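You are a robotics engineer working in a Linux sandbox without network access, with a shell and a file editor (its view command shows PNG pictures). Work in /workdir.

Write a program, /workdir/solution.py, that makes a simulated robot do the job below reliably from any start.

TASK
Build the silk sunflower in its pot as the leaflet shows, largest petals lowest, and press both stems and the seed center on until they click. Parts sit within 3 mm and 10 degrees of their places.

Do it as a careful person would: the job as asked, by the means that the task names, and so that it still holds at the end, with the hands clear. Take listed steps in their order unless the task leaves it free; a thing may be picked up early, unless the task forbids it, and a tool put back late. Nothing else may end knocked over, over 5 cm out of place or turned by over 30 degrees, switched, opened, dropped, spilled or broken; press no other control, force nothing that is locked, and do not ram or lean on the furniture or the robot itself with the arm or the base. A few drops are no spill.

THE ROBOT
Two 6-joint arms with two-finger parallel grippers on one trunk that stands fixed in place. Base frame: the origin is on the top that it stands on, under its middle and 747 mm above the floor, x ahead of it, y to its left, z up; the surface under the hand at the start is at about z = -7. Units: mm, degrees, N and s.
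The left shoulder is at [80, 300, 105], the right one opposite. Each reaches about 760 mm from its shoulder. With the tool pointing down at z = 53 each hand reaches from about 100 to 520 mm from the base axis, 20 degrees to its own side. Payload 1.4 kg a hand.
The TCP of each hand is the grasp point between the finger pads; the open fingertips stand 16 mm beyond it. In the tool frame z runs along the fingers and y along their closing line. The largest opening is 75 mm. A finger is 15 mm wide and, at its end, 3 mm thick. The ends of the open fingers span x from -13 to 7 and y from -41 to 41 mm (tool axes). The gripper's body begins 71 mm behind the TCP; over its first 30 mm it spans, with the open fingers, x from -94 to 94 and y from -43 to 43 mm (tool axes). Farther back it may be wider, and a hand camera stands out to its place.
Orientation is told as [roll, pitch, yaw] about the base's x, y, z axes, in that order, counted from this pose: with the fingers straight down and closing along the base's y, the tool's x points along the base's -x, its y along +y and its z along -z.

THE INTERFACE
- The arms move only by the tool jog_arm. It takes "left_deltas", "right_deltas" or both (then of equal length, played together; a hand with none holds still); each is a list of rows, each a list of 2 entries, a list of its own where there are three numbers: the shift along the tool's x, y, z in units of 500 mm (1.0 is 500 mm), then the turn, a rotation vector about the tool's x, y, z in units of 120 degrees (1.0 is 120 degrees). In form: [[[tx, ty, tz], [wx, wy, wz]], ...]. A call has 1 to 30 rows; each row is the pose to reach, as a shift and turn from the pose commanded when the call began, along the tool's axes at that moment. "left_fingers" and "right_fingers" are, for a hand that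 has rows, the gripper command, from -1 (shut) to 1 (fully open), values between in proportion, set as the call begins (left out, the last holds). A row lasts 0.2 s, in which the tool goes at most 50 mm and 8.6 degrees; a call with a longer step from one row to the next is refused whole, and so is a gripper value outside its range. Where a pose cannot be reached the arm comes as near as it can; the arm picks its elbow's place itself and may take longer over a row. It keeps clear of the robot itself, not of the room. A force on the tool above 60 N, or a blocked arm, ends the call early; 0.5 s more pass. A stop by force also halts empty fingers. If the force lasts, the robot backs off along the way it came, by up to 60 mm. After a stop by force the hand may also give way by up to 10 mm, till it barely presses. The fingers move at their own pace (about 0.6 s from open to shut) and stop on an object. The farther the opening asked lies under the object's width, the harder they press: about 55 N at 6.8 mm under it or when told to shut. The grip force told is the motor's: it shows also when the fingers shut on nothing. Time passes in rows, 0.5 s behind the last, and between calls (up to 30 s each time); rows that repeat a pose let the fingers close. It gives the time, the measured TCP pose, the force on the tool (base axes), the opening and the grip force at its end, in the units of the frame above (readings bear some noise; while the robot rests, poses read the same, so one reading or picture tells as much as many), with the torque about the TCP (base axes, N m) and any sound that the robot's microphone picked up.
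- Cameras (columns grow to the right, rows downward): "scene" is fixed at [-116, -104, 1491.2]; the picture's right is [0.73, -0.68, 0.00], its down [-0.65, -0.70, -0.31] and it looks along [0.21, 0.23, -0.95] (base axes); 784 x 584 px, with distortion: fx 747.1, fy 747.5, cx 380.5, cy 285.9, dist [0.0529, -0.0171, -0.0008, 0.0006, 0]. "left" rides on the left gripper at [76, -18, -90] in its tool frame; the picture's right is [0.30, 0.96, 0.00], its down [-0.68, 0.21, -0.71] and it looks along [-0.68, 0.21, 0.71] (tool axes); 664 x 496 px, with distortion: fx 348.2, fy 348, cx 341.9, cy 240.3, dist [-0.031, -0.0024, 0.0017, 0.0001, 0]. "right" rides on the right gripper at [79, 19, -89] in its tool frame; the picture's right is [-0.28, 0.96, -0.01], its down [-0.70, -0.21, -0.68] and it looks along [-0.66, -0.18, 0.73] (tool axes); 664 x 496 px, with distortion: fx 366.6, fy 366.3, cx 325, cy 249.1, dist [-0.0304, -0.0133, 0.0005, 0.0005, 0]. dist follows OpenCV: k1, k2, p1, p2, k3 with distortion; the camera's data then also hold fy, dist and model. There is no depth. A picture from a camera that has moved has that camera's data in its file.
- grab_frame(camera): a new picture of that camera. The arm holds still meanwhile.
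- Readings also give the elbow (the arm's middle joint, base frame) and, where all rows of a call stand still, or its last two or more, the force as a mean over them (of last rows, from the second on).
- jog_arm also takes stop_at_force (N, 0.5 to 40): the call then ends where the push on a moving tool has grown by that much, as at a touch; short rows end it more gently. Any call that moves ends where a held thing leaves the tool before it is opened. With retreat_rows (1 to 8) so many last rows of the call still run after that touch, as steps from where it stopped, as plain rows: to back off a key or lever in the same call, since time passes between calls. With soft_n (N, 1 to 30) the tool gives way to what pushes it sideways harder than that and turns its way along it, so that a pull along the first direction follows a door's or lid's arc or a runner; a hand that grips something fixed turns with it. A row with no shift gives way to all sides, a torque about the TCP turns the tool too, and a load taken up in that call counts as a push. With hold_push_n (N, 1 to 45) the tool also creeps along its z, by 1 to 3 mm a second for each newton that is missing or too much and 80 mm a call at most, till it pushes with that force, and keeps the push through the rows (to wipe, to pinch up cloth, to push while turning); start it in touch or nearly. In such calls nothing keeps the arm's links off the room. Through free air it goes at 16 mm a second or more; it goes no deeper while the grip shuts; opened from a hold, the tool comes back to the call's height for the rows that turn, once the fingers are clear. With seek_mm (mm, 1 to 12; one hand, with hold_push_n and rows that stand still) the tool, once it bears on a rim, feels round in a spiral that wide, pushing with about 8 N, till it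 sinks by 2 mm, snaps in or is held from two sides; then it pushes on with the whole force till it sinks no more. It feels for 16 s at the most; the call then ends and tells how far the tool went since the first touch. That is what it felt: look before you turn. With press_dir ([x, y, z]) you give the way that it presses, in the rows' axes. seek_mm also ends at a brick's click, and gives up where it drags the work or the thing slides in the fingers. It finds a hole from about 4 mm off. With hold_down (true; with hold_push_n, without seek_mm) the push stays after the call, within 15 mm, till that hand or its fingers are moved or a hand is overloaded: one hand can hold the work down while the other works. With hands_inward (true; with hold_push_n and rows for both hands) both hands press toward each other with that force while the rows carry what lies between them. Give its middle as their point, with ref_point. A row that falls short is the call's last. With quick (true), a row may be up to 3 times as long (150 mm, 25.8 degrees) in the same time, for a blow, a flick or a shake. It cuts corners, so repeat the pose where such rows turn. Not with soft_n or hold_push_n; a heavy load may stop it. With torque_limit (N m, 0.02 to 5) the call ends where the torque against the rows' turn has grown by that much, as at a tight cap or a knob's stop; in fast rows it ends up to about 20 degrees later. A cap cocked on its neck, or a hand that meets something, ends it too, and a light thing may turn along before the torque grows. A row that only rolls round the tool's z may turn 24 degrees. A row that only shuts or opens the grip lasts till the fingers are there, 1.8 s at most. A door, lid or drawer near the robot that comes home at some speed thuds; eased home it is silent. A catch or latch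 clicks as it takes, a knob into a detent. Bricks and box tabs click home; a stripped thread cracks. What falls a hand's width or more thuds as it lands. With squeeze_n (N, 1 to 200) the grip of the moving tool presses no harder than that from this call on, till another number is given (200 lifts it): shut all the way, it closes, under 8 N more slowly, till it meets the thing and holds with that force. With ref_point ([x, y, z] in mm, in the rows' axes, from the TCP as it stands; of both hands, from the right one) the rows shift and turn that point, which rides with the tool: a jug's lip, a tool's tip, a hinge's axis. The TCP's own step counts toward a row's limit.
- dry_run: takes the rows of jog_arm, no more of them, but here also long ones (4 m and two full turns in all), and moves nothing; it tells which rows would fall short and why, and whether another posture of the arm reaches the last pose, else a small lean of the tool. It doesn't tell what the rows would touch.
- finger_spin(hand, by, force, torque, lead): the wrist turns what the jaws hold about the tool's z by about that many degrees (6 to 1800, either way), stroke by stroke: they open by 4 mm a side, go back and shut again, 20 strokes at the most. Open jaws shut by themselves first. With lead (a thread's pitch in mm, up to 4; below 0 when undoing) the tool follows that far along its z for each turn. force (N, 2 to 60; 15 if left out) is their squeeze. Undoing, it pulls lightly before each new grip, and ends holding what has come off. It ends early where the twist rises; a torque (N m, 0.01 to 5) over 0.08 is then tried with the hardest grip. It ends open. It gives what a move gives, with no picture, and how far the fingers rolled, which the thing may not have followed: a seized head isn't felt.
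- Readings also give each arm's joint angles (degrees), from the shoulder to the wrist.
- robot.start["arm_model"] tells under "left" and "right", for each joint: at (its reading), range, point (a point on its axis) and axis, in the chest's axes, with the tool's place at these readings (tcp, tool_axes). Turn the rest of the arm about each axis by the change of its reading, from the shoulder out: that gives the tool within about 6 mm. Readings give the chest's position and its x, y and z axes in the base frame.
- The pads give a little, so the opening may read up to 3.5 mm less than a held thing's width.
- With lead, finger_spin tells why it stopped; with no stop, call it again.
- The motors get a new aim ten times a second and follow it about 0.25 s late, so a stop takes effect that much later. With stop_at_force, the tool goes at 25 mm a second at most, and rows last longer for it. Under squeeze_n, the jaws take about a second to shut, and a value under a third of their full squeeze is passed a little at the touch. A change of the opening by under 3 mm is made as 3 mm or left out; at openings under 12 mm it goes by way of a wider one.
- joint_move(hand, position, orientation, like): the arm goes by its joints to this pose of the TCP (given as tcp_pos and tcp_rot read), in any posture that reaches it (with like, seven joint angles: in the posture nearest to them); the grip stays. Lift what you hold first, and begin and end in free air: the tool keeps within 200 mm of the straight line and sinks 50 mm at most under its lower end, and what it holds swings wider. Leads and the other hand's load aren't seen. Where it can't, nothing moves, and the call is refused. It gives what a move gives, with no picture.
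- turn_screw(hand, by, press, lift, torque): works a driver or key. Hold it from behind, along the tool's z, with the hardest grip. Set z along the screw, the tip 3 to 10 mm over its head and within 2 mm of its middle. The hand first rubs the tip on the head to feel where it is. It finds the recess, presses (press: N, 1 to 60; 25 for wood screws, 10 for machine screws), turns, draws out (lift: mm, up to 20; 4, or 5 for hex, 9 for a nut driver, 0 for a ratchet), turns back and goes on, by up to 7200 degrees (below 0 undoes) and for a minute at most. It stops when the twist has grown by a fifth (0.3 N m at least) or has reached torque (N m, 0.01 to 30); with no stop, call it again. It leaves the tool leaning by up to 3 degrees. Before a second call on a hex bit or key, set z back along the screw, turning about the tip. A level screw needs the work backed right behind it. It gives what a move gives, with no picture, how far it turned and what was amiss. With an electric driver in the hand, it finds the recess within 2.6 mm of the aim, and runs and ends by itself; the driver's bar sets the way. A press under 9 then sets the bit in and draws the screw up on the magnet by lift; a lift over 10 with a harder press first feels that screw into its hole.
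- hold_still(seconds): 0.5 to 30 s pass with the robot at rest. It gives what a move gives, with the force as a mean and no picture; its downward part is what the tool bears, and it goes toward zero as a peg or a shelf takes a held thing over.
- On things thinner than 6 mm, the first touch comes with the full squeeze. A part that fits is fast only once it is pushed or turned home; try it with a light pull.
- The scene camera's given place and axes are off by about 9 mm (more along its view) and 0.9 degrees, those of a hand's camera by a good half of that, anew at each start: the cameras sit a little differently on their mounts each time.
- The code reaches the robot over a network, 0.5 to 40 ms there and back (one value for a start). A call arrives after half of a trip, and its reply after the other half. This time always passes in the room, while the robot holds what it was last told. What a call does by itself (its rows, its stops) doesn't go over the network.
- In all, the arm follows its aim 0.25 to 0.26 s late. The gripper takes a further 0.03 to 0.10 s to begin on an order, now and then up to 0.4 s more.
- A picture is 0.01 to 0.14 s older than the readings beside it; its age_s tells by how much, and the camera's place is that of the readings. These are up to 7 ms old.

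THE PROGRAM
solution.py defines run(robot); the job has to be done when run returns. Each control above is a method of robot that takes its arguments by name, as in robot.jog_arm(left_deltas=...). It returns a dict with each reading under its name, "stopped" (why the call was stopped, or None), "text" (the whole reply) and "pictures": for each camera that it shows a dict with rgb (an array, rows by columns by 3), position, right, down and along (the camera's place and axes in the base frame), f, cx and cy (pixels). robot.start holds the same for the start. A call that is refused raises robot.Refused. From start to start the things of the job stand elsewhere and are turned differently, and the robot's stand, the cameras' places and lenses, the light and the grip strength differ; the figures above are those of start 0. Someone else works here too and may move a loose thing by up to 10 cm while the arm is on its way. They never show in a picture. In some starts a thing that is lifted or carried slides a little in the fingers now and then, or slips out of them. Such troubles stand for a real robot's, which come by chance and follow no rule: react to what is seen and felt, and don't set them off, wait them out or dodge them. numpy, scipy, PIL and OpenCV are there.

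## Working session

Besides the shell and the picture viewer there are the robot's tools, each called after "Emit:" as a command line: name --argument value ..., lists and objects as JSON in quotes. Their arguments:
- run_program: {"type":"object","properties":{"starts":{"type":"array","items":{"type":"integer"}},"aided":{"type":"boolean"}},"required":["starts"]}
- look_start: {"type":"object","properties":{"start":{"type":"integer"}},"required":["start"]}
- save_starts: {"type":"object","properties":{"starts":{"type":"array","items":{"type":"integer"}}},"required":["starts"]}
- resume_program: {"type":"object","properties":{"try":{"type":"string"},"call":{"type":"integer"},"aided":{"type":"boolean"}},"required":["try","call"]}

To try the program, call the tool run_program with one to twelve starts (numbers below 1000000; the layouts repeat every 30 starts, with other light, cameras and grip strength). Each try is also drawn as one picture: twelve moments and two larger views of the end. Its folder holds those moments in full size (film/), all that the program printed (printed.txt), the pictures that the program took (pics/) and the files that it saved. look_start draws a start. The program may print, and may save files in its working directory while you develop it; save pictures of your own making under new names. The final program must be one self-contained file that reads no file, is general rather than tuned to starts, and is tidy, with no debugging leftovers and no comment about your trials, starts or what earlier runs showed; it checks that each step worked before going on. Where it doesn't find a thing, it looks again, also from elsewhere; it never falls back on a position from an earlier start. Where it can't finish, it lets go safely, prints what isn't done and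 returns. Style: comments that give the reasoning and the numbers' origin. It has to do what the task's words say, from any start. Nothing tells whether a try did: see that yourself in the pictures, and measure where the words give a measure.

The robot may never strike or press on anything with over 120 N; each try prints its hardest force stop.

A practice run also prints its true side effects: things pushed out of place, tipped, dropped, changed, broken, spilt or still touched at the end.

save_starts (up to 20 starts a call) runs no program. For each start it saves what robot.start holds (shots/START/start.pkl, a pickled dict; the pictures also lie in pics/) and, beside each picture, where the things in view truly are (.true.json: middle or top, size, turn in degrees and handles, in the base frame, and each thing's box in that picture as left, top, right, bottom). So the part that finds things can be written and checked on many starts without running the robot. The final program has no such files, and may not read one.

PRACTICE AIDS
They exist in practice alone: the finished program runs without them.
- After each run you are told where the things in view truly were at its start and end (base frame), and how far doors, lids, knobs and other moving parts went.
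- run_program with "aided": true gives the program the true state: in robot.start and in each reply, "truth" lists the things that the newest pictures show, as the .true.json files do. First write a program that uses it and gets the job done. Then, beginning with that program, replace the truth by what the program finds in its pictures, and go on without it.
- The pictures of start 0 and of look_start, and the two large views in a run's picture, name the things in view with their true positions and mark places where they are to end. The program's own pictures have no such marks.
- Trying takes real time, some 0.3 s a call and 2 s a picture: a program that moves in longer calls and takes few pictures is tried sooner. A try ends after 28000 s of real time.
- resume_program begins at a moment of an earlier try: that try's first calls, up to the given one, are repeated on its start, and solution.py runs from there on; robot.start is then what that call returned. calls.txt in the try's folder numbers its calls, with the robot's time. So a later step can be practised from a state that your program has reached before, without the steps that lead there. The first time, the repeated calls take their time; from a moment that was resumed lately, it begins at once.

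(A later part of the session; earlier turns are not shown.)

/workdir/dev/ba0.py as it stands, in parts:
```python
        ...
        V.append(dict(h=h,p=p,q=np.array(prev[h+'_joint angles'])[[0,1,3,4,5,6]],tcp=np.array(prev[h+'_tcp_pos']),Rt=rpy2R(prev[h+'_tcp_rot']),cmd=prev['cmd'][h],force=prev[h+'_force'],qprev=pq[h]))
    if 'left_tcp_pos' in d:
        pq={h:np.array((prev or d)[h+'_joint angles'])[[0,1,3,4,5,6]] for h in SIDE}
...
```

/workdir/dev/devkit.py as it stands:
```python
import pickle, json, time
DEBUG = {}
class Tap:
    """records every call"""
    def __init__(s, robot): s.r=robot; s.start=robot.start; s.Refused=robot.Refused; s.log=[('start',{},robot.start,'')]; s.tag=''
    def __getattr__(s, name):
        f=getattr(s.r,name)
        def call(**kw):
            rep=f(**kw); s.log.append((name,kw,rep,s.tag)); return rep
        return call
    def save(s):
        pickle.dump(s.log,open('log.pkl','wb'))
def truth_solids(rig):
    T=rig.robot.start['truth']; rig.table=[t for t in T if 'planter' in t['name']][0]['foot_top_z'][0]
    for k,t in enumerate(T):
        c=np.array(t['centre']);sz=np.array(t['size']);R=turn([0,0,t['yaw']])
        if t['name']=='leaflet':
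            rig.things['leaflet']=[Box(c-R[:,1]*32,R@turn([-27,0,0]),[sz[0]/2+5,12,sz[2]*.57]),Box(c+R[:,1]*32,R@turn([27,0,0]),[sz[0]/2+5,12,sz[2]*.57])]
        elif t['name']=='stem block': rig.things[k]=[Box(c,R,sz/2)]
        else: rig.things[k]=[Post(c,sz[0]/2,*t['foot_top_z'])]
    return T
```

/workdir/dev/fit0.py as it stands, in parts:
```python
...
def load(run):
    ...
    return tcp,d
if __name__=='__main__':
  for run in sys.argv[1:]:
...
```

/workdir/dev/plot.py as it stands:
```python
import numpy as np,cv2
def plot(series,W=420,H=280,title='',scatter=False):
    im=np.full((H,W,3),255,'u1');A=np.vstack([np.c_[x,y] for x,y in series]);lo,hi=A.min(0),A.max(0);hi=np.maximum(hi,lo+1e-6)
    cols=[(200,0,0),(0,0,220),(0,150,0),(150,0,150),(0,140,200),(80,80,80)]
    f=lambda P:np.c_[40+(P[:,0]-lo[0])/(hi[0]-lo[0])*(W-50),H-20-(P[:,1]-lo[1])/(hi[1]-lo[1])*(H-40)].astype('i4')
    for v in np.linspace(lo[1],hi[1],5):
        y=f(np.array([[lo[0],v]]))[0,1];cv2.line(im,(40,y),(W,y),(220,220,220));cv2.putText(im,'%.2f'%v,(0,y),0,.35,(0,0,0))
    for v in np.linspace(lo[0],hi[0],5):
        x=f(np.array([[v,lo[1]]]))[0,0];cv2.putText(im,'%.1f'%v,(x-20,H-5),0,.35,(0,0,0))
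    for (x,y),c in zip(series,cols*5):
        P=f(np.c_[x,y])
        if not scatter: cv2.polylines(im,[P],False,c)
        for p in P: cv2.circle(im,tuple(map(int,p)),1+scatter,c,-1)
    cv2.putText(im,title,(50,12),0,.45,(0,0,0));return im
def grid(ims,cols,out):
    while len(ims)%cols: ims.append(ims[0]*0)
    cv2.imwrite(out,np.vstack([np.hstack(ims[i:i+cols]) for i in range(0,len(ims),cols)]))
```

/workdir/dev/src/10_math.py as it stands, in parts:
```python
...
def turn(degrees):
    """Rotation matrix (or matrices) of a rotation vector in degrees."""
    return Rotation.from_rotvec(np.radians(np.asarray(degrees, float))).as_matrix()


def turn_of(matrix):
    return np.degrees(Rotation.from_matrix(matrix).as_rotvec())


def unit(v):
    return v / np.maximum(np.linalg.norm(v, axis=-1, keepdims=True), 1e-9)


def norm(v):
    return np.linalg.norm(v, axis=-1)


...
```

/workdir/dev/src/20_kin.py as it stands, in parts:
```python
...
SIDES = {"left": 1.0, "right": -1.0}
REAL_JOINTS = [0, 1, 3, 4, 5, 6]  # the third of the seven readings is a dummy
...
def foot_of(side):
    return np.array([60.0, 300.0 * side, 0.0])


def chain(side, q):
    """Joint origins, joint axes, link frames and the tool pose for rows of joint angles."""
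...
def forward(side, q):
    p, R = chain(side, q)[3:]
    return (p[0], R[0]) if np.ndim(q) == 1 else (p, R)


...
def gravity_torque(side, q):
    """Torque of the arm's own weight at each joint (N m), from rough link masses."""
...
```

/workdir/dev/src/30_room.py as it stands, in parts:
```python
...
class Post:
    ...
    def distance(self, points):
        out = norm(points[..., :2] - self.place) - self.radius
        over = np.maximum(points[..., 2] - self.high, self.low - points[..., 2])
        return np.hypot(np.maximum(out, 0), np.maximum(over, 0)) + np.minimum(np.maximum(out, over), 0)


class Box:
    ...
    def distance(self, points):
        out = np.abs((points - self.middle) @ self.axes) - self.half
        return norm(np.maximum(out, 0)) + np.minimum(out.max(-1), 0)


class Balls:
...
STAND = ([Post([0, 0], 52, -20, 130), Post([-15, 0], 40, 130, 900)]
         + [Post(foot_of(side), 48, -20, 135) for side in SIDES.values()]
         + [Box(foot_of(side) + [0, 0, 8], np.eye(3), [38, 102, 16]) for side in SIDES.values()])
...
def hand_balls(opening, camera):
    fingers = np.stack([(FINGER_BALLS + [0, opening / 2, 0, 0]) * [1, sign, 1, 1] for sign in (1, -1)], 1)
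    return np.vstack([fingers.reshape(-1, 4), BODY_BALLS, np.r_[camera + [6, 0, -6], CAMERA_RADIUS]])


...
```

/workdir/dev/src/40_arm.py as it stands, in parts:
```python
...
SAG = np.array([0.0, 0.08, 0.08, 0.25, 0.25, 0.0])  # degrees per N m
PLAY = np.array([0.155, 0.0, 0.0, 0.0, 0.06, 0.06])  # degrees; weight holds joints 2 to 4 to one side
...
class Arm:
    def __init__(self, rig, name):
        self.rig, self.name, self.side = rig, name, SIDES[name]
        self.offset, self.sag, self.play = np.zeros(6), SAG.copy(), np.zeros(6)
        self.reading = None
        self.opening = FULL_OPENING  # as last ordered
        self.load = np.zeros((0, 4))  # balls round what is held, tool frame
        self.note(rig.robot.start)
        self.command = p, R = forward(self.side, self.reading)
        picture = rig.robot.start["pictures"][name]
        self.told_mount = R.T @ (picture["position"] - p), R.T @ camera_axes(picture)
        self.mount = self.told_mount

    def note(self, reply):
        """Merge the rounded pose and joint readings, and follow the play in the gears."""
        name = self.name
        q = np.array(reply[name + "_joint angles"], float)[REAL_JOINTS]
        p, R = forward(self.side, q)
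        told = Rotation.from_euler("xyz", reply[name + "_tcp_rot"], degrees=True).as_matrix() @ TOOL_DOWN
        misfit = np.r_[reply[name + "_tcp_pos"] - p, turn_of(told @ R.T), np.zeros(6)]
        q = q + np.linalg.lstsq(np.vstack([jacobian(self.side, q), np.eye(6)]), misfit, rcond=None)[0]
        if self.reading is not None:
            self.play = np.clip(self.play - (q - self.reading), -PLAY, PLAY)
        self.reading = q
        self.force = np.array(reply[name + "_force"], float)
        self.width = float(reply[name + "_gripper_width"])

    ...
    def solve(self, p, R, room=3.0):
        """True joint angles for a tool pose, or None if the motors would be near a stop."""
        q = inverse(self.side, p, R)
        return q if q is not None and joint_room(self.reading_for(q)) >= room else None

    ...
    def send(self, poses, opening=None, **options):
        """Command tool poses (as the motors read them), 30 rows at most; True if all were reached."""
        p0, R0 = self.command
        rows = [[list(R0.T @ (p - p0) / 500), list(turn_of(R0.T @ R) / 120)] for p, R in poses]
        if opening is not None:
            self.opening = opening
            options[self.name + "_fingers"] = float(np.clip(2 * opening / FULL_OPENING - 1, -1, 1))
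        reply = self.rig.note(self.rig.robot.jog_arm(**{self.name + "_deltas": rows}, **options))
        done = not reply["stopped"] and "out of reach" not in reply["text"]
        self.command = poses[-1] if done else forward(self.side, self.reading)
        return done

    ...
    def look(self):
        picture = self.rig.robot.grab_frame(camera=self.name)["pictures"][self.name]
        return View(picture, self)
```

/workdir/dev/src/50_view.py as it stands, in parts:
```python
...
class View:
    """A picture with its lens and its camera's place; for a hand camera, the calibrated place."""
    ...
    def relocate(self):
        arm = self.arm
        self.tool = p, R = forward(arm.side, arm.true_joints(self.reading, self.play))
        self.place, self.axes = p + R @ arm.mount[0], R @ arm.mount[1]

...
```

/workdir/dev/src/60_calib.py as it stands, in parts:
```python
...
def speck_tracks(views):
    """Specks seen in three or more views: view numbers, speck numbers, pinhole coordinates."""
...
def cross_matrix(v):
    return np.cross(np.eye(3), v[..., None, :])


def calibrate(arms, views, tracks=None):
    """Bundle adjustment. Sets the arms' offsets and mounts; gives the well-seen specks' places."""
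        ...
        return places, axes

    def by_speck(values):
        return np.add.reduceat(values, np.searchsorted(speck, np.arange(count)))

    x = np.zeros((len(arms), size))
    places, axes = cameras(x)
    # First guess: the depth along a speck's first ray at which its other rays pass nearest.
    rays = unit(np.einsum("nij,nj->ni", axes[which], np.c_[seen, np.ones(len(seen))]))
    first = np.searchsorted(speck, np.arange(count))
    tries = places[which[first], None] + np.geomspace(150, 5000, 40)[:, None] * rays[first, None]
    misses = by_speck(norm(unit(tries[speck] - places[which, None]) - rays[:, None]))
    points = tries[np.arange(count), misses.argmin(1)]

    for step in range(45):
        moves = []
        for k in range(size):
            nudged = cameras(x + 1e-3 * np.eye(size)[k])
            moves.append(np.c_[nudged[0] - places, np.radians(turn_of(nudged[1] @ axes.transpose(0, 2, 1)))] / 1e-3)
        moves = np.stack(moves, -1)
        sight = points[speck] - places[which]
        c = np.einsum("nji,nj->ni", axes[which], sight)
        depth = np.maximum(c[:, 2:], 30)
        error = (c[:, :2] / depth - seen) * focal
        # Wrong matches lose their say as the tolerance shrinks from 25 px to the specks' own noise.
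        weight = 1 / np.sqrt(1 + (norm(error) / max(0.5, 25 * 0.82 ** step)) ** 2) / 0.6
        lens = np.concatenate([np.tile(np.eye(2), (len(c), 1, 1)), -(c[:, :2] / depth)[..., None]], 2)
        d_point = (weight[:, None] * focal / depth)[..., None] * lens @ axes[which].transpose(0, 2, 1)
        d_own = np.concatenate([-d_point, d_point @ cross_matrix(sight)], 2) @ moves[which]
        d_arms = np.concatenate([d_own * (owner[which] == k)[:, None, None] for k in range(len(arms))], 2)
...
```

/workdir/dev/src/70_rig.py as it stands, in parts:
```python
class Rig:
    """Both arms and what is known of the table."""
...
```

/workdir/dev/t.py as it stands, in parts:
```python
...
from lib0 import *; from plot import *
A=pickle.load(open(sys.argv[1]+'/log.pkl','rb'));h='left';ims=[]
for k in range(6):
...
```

```bash
cd /workdir; cat > dev/off.py <<'E'
"""offline helpers: load the sources and replay a log"""
import glob,sys,os,types
sys.path.insert(0,'/workdir/dev')
for f in ['/workdir/dev/devkit.py']+sorted(glob.glob('/workdir/dev/src/[1-8]*.py')): exec(compile(open(f).read(),f,'exec'))
from plot import plot,grid
np.set_printoptions(suppress=True,precision=2,linewidth=220)
def replay(run):
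    log=pickle.load(open(run+'/log.pkl','rb'))
    rig=Rig(types.SimpleNamespace(start=log[0][2])); views=[]
    for k,(name,kw,rep,tag) in enumerate(log):
        if name=='grab_frame':
            c=kw['camera'];v=View(rep['pictures'][c],None if c=='scene' else rig.arms[list(SIDES).index(c)]);v.tag=tag;v.call=k;v.truth=rep.get('truth');views.append(v)
            if c!='scene': v.fused=v.arm.reading.copy()
        elif 'left_tcp_pos' in rep: rig.note(rep)
    return rig,views,log
E
python3 - <<'E'
exec(open('dev/off.py').read())
for r in ('011_start9','011_start12','011_start27'):
    log=pickle.load(open(f'runs/{r}/log.pkl','rb'))
    for name,kw,rep,tag in log:
        if rep['stopped'] or 'out of reach' in rep['text']:
            h='left' if 'left_deltas' in kw else 'right'
            print(r,rep['stopped'],[l for l in rep['text'].split('\n') if 'out of reach' in l],rep[h+'_joint angles'],rep[h+'_tcp_pos'],rep[h+'_tcp_rot'],len(kw[h+'_deltas']))
rig,V,log=replay('runs/011_start9')
d=np.array([v.reading-v.fused for v in V if v.arm]);print(d.mean(0),d.std(0),np.abs(d).max(0))
E
```

```text
011_start9 None ["left hand out of reach, approached as far as the arm can: row 11 (row 11: the arm would meet the robot's body; short by 11.0 mm and 3.0 degrees)"] [68.8, -34.9, 0.0, 140.3, 46.7, 109.3, 10.3] [174.0, 137.6, 87.8] [13.7, -30.9, -57.5] 14
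011_start12 None ["right hand out of reach, approached as far as the arm can: row 20 (row 20: the arm would meet the robot's body; short by 8.0 mm and 2.0 degrees)"] [106.4, -43.0, 0.0, 147.7, 54.1, 107.9, 46.7] [37.2, -148.8, 57.1] [4.3, -27.1, 55.2] 22
011_start27 None ["right hand out of reach, approached as far as the arm can: row 19 (row 19: the arm would meet the robot's body; short by 4.0 mm and 1.0 degrees)"] [64.3, -35.7, 0.0, 139.6, 63.1, 79.9, -47.8] [125.3, -171.2, 75.1] [-3.2, -16.1, 113.7] 21
011_start27 None ["right hand out of reach, approached as far as the arm can: row 24 (row 24: the arm would meet the robot's body; short by 13.0 mm and 3.0 degrees)"] [70.3, -31.1, 0.0, 139.4, 65.4, 90.6, 34.2] [80.4, -174.1, 68.1] [3.1, -5.6, 35.9] 26
011_start27 None ["right hand out of reach, approached as far as the arm can: row 1 (row 1: the arm would meet the robot's body; short by 4.0 mm and 1.0 degrees)"] [70.3, -31.2, 0.0, 139.4, 65.4, 90.5, 34.2] [80.2, -174.1, 68.2] [3.1, -5.5, 35.9] 4
[-0.02  0.01  0.03 -0.03  0.04  0.  ] [0.04 0.05 0.06 0.07 0.05 0.06] [0.13 0.13 0.15 0.22 0.15 0.12]
```

```bash
cd /workdir; python3 - <<'E'
exec(open('dev/off.py').read())
for r in ('011_start9','011_start12','011_start27'):
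    rig,V,log=replay('runs/'+r)
    for name,kw,rep,tag in log:
        if 'out of reach' in rep['text']:
            h='left' if 'left_deltas' in kw else 'right';a=rig.arms[h=='right']
            q=np.array(rep[h+'_joint angles'])[REAL_JOINTS];o,_,_,p,R=chain(a.side,q)
            cam=p[0]+R[0]@a.told_mount[0];s=np.linspace(0,1,100)[:,None];seg=o[0,1]*(1-s)+o[0,2]*s
            print(r,'cam',cam-foot_of(a.side),'to upper',norm(seg-cam).min().round(),norm(seg-cam).argmin(),'axis',norm((cam-foot_of(a.side))[:2]).round(),'hand',(Balls(seg,np.zeros(100)).distance(p[0]+hand_balls(75,a.told_mount[0])[:,:3]@R[0].T)).min().round(), [round(float(s.distance(cam))) for s in STAND])
    d=np.array([np.r_[forward(v.arm.side,v.reading)[0]-forward(v.arm.side,v.fused)[0],turn_of(forward(v.arm.side,v.reading)[1].T@forward(v.arm.side,v.fused)[1])] for v in V if v.arm is rig.arms[0]]);print(d.mean(0),d.std(0))
E
cat > dev/ba1.py <<'E'
exec(open('/workdir/dev/off.py').read())
import scipy.sparse as sp
run=sys.argv[1]
rig,V,log=replay(run);V=[v for v in V if v.arm]
cal=[v for v in V if v.tag=='cal'];t=time.time();calibrate(rig.arms,cal);print('cal time',time.time()-t);xcal=DEBUG['x']
for v in V: v.relocate()
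Ccal=np.array([v.place for v in V]);Rcal=np.array([v.axes for v in V])
ci,pi,ob=speck_tracks(V);calibrate(rig.arms,V,(ci,pi,ob))
R=np.array([v.axes for v in V]);C=np.array([v.place for v in V]);R_=R.copy();C_=C.copy();N=len(V)
rays=unit(np.einsum("nij,nj->ni",R[ci],np.c_[ob,np.ones(len(ob))]));first=np.searchsorted(pi,np.arange(pi[-1]+1))
tries=C[ci[first],None]+np.geomspace(100,5000,80)[:,None]*rays[first,None]
X=tries[np.arange(len(first)),np.add.reduceat(norm(unit(tries[pi]-C[ci,None])-rays[:,None]),first).argmin(1)]
for it in range(40):
    d=X[pi]-C[ci];c=np.einsum('nji,nj->ni',R[ci],d);z=np.maximum(c[:,2],30)
    r=(c[:,:2]/z[:,None]-ob)*340;e=norm(r)
    sc=max(.4,10*.8**it);w=1/(1+(e/sc/2)**2)/.4
    Jc=np.zeros((len(e),2,3));Jc[:,0,0]=Jc[:,1,1]=1/z;Jc[:,:,2]=-c[:,:2]/z[:,None]**2
    Jx=340*w[:,None,None]*Jc@np.swapaxes(R[ci],1,2)
    Jall=np.concatenate([-Jx,Jx@cross_matrix(d),Jx],2)
    cols=np.concatenate([ci[:,None]*6+np.arange(6),6*N+pi[:,None]*3+np.arange(3)],1)
    Jm=sp.csr_matrix((Jall.ravel(),(np.repeat(np.arange(2*len(e)),9),np.repeat(cols,2,0).ravel())),shape=(2*len(e),6*N+3*len(X)))
    pw=np.r_[np.tile([1/3.]*3+[1/.02]*3,N),np.repeat(3/norm(X-C.mean(0)),3)]**2
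    pr=np.r_[np.c_[C-C_,np.radians(turn_of(R@np.swapaxes(R_,1,2)))].ravel(),np.zeros(3*len(X))]
    H=(Jm.T@Jm+sp.diags(pw)).tocsc();g=Jm.T@(r*w[:,None]).ravel()+pw*pr
    Hp=H[6*N:,6*N:].tobsr((3,3));Hi=sp.bsr_matrix((np.linalg.inv(Hp.data),Hp.indices,Hp.indptr));B=H[:6*N,6*N:]
    S=(H[:6*N,:6*N]-B@Hi@B.T).toarray();dc=-np.linalg.solve(S,g[:6*N]-B@(Hi@g[6*N:]));dx=-Hi@(g[6*N:]+B.T@dc)
    dc=dc.reshape(N,6);C+=dc[:,:3];R=turn(np.degrees(dc[:,3:]))@R;X+=dx.reshape(-1,3)
good=np.bincount(ci[e<1.2],minlength=N)
print(run,'median',np.median(e).round(2),'good',good)
pickle.dump(dict(C=C,R=R,S=S-np.diag(pw[:6*N]),good=good,side=np.array([v.arm.side for v in V]),q=np.array([v.reading for v in V]),play=np.array([v.play for v in V]),tags=[v.tag for v in V],mount={a.side:a.told_mount for a in rig.arms},x=DEBUG['x'],xcal=xcal,Ccal=Ccal,Rcal=Rcal,X=X),open(run+'/ba.pkl','wb'))
E
export OMP_NUM_THREADS=1 OPENBLAS_NUM_THREADS=1; ls -d runs/01[01]_* | xargs -P2 -n1 python3 dev/ba1.py
```

```text
011_start9 cam [ 24.51 -83.11 121.51] to upper 69.0 0 axis 87.0 hand 62.0 [181, 199, 39, 469, 98, 426]
[ 0.08  0.28 -0.23  0.09 -0.03  0.05] [0.29 0.24 0.17 0.05 0.05 0.03]
011_start12 cam [-99.08  65.75 103.34] to upper 104.0 0 axis 119.0 hand 85.0 [185, 197, 495, 71, 444, 100]
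[ 0.01  0.15  0.08  0.04 -0.01 -0.04] [0.17 0.17 0.15 0.04 0.03 0.03]
011_start27 cam [ 92.63  29.51 138.08] to upper 91.0 0 axis 97.0 hand 82.0 [259, 278, 530, 49, 485, 126]
011_start27 cam [-54.09  77.84 149.82] to upper 94.0 8 axis 95.0 hand 78.0 [171, 183, 477, 49, 439, 127]
011_start27 cam [-54.25  77.8  150.02] to upper 94.0 8 axis 95.0 hand 78.0 [171, 183, 477, 49, 439, 127]
[ 0.02  0.09  0.13  0.08  0.04 -0.03] [0.16 0.2  0.18 0.03 0.05 0.02]
cal time 10.098176956176758
runs/010_start1 median 0.22 good [162 187  62 106 143 252 157 207 212 155 140 160 123 241 271 140 288 352 387 264 477 158 404 436 467 397 334 425 458 449 442 481   0  30   6 113 145  18  41  19  31  62 118  76   0   0   0   6   0   0   0  41   0 274
 104 243  19 130   0  94 106 102 307 133 208 225 171 107]
cal time 9.64673662185669
runs/010_start0 median 0.23 good [196 107 157 247 377 243 283 343 254 307 299 250 369 338 145 278 293 238 224 269 333 228 284 275 335 323 296 303 335 338 309 336 102 117  82  71 138   6  92  94 121  11  73  30  71   0  66   0   0   0   0   0   0  98
 114 107 163 206 116 115 137   2  73  34  85 235  72 105]
cal time 8.74769926071167
runs/011_start14 median 0.23 good [276 307 126 201 273 382 306 256 354 299 292 346 297 352 282 324 296 101 183 133 294 235 244 281 272 353 215 254 307 304 251 273  32 163  99 118 182 162  69  30   0   0   4  85   0   0   0   0   0   0 240 303 177 192
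 214 259 117 105  94  36  17 115   0  14  34]
cal time 9.54409146308899
runs/011_start12 median 0.24 good [250 284 115 165 381 259 263 325 250 234 290 327 379 249 298 218 136 209 169 270 165 198 197 215 249 158 217 223 239 278 257 168 197 108   7  72  29 118 118 175  83   0   0   0 103  11  47 204 261  97 103 167 243  10
   2   5   0   0  19   0  55  74  27  41  74  63  47  56  57 101  45  33   5  73]
cal time 9.215628147125244
runs/011_start25 median 0.22 good [171 239  96 206 171 295 226 160 289 181 171 287 209 295 165 269 294 126 155 196 311 117 192 291 280 311 126 217 294 194 211 300  63  85  84  65 153  20  42   7   0   0   0   0   0   0   0   0   0   0 233 165 229 122
 178 189  13  35   0  72  67 115  17  56 159]
cal time 10.861331939697266
runs/011_start27 median 0.23 good [289 290  67  33 174 337 273 229 243 206 144 243 258 345 172 292 164 276 317 176 310  96 303 290 269 383 181 318 357 299 349 386   7  30  48 204 181  46  25 105  62 183  90 179   0   0   0   8  60   3  19   7   2  79
 115  32  43  70 112  22  78 138 237  70 157   5  53  64]
cal time 9.077903032302856
runs/011_start5 median 0.25 good [257 273 116 226 250 367 290 223 370 245 253 336 282 362 250 324 232 110 103 101 256 215 188 262 264 227 136 229 221 216 212 243  51 150  99 203  58 101   0   0   0  72 131  22   0   0   0  97   0  84 157 138  40 262
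 119 224  39 102  60   7  23  54 149  61  68]
cal time 8.92581033706665
runs/011_start9 median 0.25 good [296 156 127 283 355 307 181 307 295 308 268 205 341 360 197 303 227 111 232 205 321 195 221 253 315 246 212 306 322 293 279 293  40 113 134  78   1  13  96   2   0   0   0   0  42  23  74 145 199 249 278 180 256  25
  56  21  44  43  15   5   0   0   0  10  84 216  24  58]
```

```bash
cd /workdir; cat > dev/fit1.py <<'E'
exec(open('/workdir/dev/off.py').read())
def feats(side,q,play,mount,x):
    # nonlinear pose at current fit, and linear features (n,6,k): shift of the camera, turn(rad)
    qq=q+x[:6]+(SAG+x[12:])*gravity_torque(side,q)+play
    o,ax,fr,p,R=chain(side,qq);C=p+R@(mount[0]+x[6:9]);A=R@turn(x[9:12])@mount[1]
    tw=lambda org,a:np.c_[np.cross(a,C-org),a]*np.pi/180
    Jq=[tw(o[:,k],ax[:,k]) for k in range(6)];g=gravity_torque(side,q);F={}
    for k in range(6):
        F[f'off{k+1}']=Jq[k];F[f'sag{k+1}']=Jq[k]*g[:,k:k+1];F[f'play{k+1}']=Jq[k]*(play[:,k:k+1]/max(PLAY[k],1e-9))
        a=np.radians(q[:,k:k+1]-[0,0,90,60,90,0][k]);F[f'lin{k+1}']=Jq[k]*a;F[f'quad{k+1}']=Jq[k]*a*a;F[f'sgn{k+1}']=Jq[k]*np.tanh(g[:,k:k+1]/(.1 if k<5 else .02))
        for m in (1,2,3,6): F[f'sin{m}_{k+1}']=Jq[k]*np.sin(m*a);F[f'cos{m}_{k+1}']=Jq[k]*np.cos(m*a)
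        for i in range(3):
            par=np.tile(np.eye(3),(len(q),1,1)) if k==0 else fr[:,k-1]
            F[f'len{k+1}{"xyz"[i]}']=np.c_[par[:,:,i],0*C];F[f'tilt{k+1}{"xyz"[i]}']=tw(o[:,k],par[:,:,i])
    for i in range(3): F[f'm{i}']=np.c_[R[:,:,i],0*C];F[f'r{i}']=tw(C,R[:,:,i])
    return C,A,F,Jq,g
D=[]
for run in sorted(glob.glob('runs/*/ba.pkl')):
    d=pickle.load(open(run,'rb'))
    if not isinstance(d,dict): continue
    N=len(d['C']);y=np.zeros((N,6));F={};Q=np.zeros((6*N,6*N));G=np.zeros((N,6))
    for k,side in enumerate((1.,-1.)):
        m=d['side']==side;x=d['x'][k];C,A,f,Jq,g=feats(side,d['q'][m],d['play'][m],d['mount'][side],x);G[m]=g
        y[m]=np.c_[d['C'][m]-C,np.radians(turn_of(d['R'][m]@A.transpose(0,2,1)))]
        for j in range(6): y[m]+=f[f'off{j+1}']*x[j]+f[f'sag{j+1}']*(SAG+x[12:])[j]+f[f'play{j+1}']*PLAY[j]
        for i in range(3): y[m]+=f[f'm{i}']*x[6+i]+f[f'r{i}']*x[9+i]
        for n_,v in f.items(): a=np.zeros((N,6));a[m]=v;F[n_,k]=a.ravel()
        Jm=np.stack(Jq,-1)
        for i,J_ in zip(np.flatnonzero(m),Jm): Q[6*i:6*i+6,6*i:6*i+6]=J_@np.diag(np.array([.04,.02,.02,.03,.04,.04])**2)@J_.T+np.diag([.05**2]*3+[1e-8]*3)
    S=(d['S']+d['S'].T)/2;Qi=np.linalg.inv(Q);W=Qi-Qi@np.linalg.solve(S+Qi,Qi);w,U=np.linalg.eigh((W+W.T)/2);L=(U*np.sqrt(np.maximum(w,0))).T
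    D.append(dict(run=run,L=L,y=y.ravel(),F=F,d=d,G=G))
BASE={**{f'off{k}':3 for k in range(1,7)},**{f'm{i}':6 for i in range(3)},**{f'r{i}':.5 for i in range(3)}}
def solve(shared,own={},show=False):
    own={**BASE,**own};ns=len(shared);H=np.eye(ns)*1e-2;g=np.zeros(ns);parts=[]
    for e in D:
        A=e['L']@np.array([e['F'][n,k]*s for k in (0,1) for n,s in own.items()]).T
        B=e['L']@np.array([e['F'][n,0]+e['F'][n,1] for n in shared]).T;y=e['L']@e['y']
        P=np.eye(len(y))-A@np.linalg.solve(A.T@A+np.eye(A.shape[1]),A.T);H+=B.T@P@B;g+=B.T@P@y;parts.append((A,B,y,P))
    s=np.linalg.solve(H,g);cost=0
    for e,(A,B,y,P) in zip(D,parts):
        r=y-B@s;cost+=r@P@r+np.linalg.slogdet(A.T@A+np.eye(A.shape[1]))[1]
        e['x']=np.linalg.solve(A.T@A+np.eye(A.shape[1]),A.T@r).reshape(2,-1)*list(own.values())
    if show: print(round(cost),dict(zip(shared,zip(s.round(3),np.sqrt(np.diag(np.linalg.inv(H))).round(3)))).__repr__().replace('np.float64',''))
    return cost
if __name__=='__main__':
    sh=['sag2','sag3','sag4','sag5','sag6','play1','play5','play6'];own={}
    c0=solve(sh,own,True);print('dof',sum((e['d']['good']>15).sum()*6 for e in D))
    names=sorted({n for n,k in D[0]['F']})
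    for it in range(6):
        r=[(solve(sh+[n],own),'S',n) for n in names if n not in sh and n not in BASE]+[(solve(sh,{**own,n:.2}),'O',n) for n in names if n not in own and n not in BASE]
        r.sort();print([(round(a),b,c) for a,b,c in r[:6]])
        if r[0][1]=='S': sh.append(r[0][2])
        else: own[r[0][2]]=.2
    solve(sh,own,True);print(own);X=np.vstack([e['x'] for e in D]);print(X.std(0),X.mean(0));print(X[:,12:])
E
export OMP_NUM_THREADS=2 OPENBLAS_NUM_THREADS=2; time python3 dev/fit1.py
```

```text
19351 {'sag2': ((0.047), (0.001)), 'sag3': ((0.063), (0.006)), 'sag4': ((0.28), (0.009)), 'sag5': ((0.894), (0.026)), 'sag6': ((1.17), (0.313)), 'play1': ((0.113), (0.003)), 'play5': ((0.057), (0.003)), 'play6': ((0.029), (0.003))}
dof 2724
[(17799, 'O', 'tilt1y'), (18674, 'O', 'tilt1x'), (18955, 'O', 'sgn2'), (19016, 'O', 'lin3'), (19019, 'O', 'sin1_3'), (19033, 'O', 'quad2')]
[(17225, 'O', 'tilt1x'), (17406, 'O', 'sgn2'), (17469, 'O', 'lin3'), (17472, 'O', 'sin1_3'), (17501, 'O', 'lin2'), (17505, 'O', 'quad2')]
[(16831, 'O', 'sgn2'), (16940, 'O', 'lin2'), (16962, 'O', 'quad2'), (16982, 'O', 'sin1_2'), (16985, 'O', 'cos1_2'), (17005, 'O', 'lin3')]
[(16585, 'O', 'lin3'), (16593, 'O', 'sin1_3'), (16612, 'O', 'lin2'), (16644, 'O', 'sin1_2'), (16654, 'O', 'sin2_3'), (16659, 'O', 'len1y')]
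[(16430, 'O', 'sgn4'), (16431, 'O', 'cos1_3'), (16434, 'O', 'quad3'), (16445, 'O', 'cos2_3'), (16454, 'O', 'cos3_3'), (16467, 'O', 'sag4')]
[(16284, 'O', 'cos1_3'), (16288, 'O', 'quad3'), (16299, 'O', 'cos2_3'), (16311, 'O', 'cos3_3'), (16318, 'O', 'len1y'), (16349, 'S', 'sgn5')]
16284 {'sag2': ((0.044), (0.001)), 'sag3': ((0.016), (0.007)), 'sag4': ((0.308), (0.009)), 'sag5': ((0.872), (0.027)), 'sag6': ((1.355), (0.314)), 'play1': ((0.113), (0.003)), 'play5': ((0.059), (0.003)), 'play6': ((0.03), (0.003))}
{'tilt1y': 0.2, 'tilt1x': 0.2, 'sgn2': 0.2, 'lin3': 0.2, 'sgn4': 0.2, 'cos1_3': 0.2}
[0.71 0.38 0.44 2.14 1.05 2.74 4.14 2.69 6.12 0.4  0.26 0.09 0.28 0.17 0.07 0.12 0.42 0.21] [ 0.08  0.28  0.05 -0.02  0.22  0.11  0.24  2.82  1.46  0.01  0.   -0.05  0.02 -0.01  0.07  0.05  0.09  0.03]
[[-0.2   0.25  0.01  0.01  0.16  0.06]
 [ 0.2   0.11  0.05 -0.1  -0.   -0.17]
 [ 0.3   0.26  0.05  0.07 -0.12 -0.  ]
 [-0.43  0.02 -0.04  0.1  -0.59  0.05]
 [ 0.18 -0.1   0.01  0.06  0.04  0.1 ]
 [-0.25 -0.06  0.05  0.04  0.08 -0.01]
 [-0.14  0.05  0.02  0.09  0.34 -0.11]
 [ 0.15 -0.31  0.05  0.15  0.01  0.11]
 [ 0.1   0.03  0.04  0.18  0.02  0.25]
 [-0.17 -0.17  0.08  0.2   0.12  0.42]
 [ 0.03  0.12  0.04  0.11  0.05  0.17]
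 [ 0.25  0.1   0.18  0.14  1.55  0.11]
 [ 0.38 -0.32  0.06  0.06 -0.07 -0.01]
 [-0.47 -0.17  0.05  0.12 -0.14  0.03]
 [-0.12 -0.08  0.14 -0.32 -0.04 -0.6 ]
 [ 0.52  0.09  0.27 -0.07 -0.03  0.09]]
real	0m16.786s
user	0m26.853s
sys	0m6.136s
```

```bash
cd /workdir && ls -R dev | head -50 && cat dev/build.sh && wc -l dev/src/*.py && cat dev/src/10_math.py dev/src/20_kin.py
```

```text
dev:
ba0.py
ba1.py
build.sh
devkit.py
e1.py
e2.py
fit0.py
fit1.py
kin0.py
lib0.py
mont.py
off.py
plot.py
src
t.py
tile.py
tr.py

dev/src:
10_math.py
20_kin.py
30_room.py
40_arm.py
50_view.py
60_calib.py
70_rig.py
#!/bin/bash
cd /workdir; cat dev/devkit.py dev/src/[1-8]*.py $1 > solution.py
   54 dev/src/10_math.py
   81 dev/src/20_kin.py
  131 dev/src/30_room.py
  132 dev/src/40_arm.py
   66 dev/src/50_view.py
  124 dev/src/60_calib.py
   27 dev/src/70_rig.py
  615 total
import cv2
import numpy as np
from scipy import ndimage, sparse
from scipy.optimize import least_squares
from scipy.spatial.transform import Rotation

UP = np.array([0.0, 0.0, 1.0])
TOOL_DOWN = np.diag([-1.0, 1.0, -1.0])  # tool axes at roll = pitch = yaw = 0


class Trouble(Exception):
    """A step did not work out; the message says what was seen or felt."""


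def turn(degrees):
    """Rotation matrix (or matrices) of a rotation vector in degrees."""
    return Rotation.from_rotvec(np.radians(np.asarray(degrees, float))).as_matrix()


def turn_of(matrix):
    return np.degrees(Rotation.from_matrix(matrix).as_rotvec())


def unit(v):
    return v / np.maximum(np.linalg.norm(v, axis=-1, keepdims=True), 1e-9)


def norm(v):
    return np.linalg.norm(v, axis=-1)


def wrap(degrees):
    return (degrees + 180.0) % 360.0 - 180.0


def level(bearing):
    """Level unit vector(s) at a bearing in degrees."""
    a = np.radians(bearing)
    return np.stack([np.cos(a), np.sin(a), 0 * a], -1)


def bearing_of(v):
    return np.degrees(np.arctan2(v[1], v[0]))


def at_height(p, z):
    return np.array([p[0], p[1], z], float)


def tool_axes(yaw, lean):
    """Fingers swung from straight down toward the bearing `yaw`; the closing line stays level."""
    return turn([0, 0, yaw]) @ turn([0, -lean, 0]) @ TOOL_DOWN


# ---------------------------------------------------------------------------------------------
# Arm geometry. Lengths and ranges are those of robot.start["arm_model"], turned to the posture
# with the upper arm upright and the tool pointing down. The left arm mirrors the right one.
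# ---------------------------------------------------------------------------------------------
SIDES = {"left": 1.0, "right": -1.0}
REAL_JOINTS = [0, 1, 3, 4, 5, 6]  # the third of the seven readings is a dummy
UPRIGHT = np.array([0.0, 0.0, 90.0, 90.0, 90.0, 0.0])
RANGES = np.array([[-148, 173], [-88, 118], [2, 175], [-88, 88], [2, 178], [-118, 118]], float)
LINKS = np.array([[0, 0, 64], [20, 0, 41], [0, 0, 264], [245, 0, 60], [0, 0, -74], [0, 0, 0]], float)
WRIST_TO_TCP = np.array([44.0, 0.0, 166.3])  # tool axes
FINGER_END = 16.0  # the fingertips stand this far beyond the TCP


def foot_of(side):
    return np.array([60.0, 300.0 * side, 0.0])


def chain(side, q):
    """Joint origins, joint axes, link frames and the tool pose for rows of joint angles."""
    q = np.atleast_2d(q)
    axes = np.array([[0, 0, -side], [0, 1, 0], [0, 1, 0], [0, 1, 0], [side, 0, 0], [0, 0, side]], float)
    p, R = np.tile(foot_of(side), (len(q), 1)), np.eye(3)[None]
    origins, frames = [], []
    for link, axis, angle in zip(LINKS, axes, (q - UPRIGHT).T):
        p = p + R @ link
        R = R @ turn(angle[:, None] * axis)
        origins.append(p)
        frames.append(R)
    origins, frames = np.stack(origins, 1), np.stack(frames, 1)
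    R = R @ TOOL_DOWN
    return origins, np.einsum("nkij,kj->nki", frames, axes), frames, p + R @ WRIST_TO_TCP, R


def forward(side, q):
    p, R = chain(side, q)[3:]
    return (p[0], R[0]) if np.ndim(q) == 1 else (p, R)


def inverse(side, p, R):
    """Joint angles with the elbow up, or None. Axes 5 and 6 cross in the arm's plane."""
    wrist = p - R @ WRIST_TO_TCP - foot_of(side)
    heading = bearing_of(wrist)
    M = turn([0, 0, -heading]) @ R @ TOOL_DOWN
    pitch, swing, roll = np.arctan2(M[0, 2], M[2, 2]), -np.arcsin(M[1, 2]), np.arctan2(M[1, 0], M[1, 1])
    shoulder, upper, fore, drop = LINKS[0] + LINKS[1], LINKS[2, 2], LINKS[3], -LINKS[4, 2]
    out = np.hypot(wrist[0], wrist[1]) - shoulder[0] + drop * np.sin(pitch)
    high = wrist[2] - shoulder[2] + drop * np.cos(pitch)
    span = np.hypot(out, high)
    cosine = (upper ** 2 + span ** 2 - fore @ fore) / (2 * upper * span)
    if abs(cosine) > 1:
        return None
    lift = np.arctan2(out, high) - np.arccos(cosine)
    slope = np.arctan2(fore[2], fore[0]) - np.arctan2(high - upper * np.cos(lift), out - upper * np.sin(lift))
    return UPRIGHT + np.r_[-side * heading,
                           np.degrees([lift, slope - lift, pitch - slope, side * swing, side * roll])]


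def joint_room(q):
    """Degrees left to the nearest joint stop."""
    return -np.inf if q is None else min((q - RANGES[:, 0]).min(), (RANGES[:, 1] - q).min())


def jacobian(side, q, point=None):
    """Shift of a point (mm) and turn of the tool (degrees) for one degree of each joint."""
    origins, axes, _, p, _ = chain(side, q)
    lever = (p[0] if point is None else point) - origins[0]
    return np.vstack([np.radians(np.cross(axes[0], lever)).T, axes[0].T])


def gravity_torque(side, q):
    """Torque of the arm's own weight at each joint (N m), from rough link masses."""
    origins, axes, _, _, R = chain(side, q)
    masses = [(1.4, 1, origins[:, 1:3].mean(1)), (1.0, 2, origins[:, 2:4].mean(1)),
              (0.5, 3, origins[:, 4]), (0.9, 5, origins[:, 4] + R @ [5.0, 0.0, 70.0])]
    torque = np.zeros(origins.shape[:2])
    for kg, last, middle in masses:
        moment = np.cross((middle[:, None] - origins) / 1000, -9.8 * kg * UP)
        torque[:, :last + 1] += (moment * axes).sum(2)[:, :last + 1]
    return torque if np.ndim(q) > 1 else torque[0]
```

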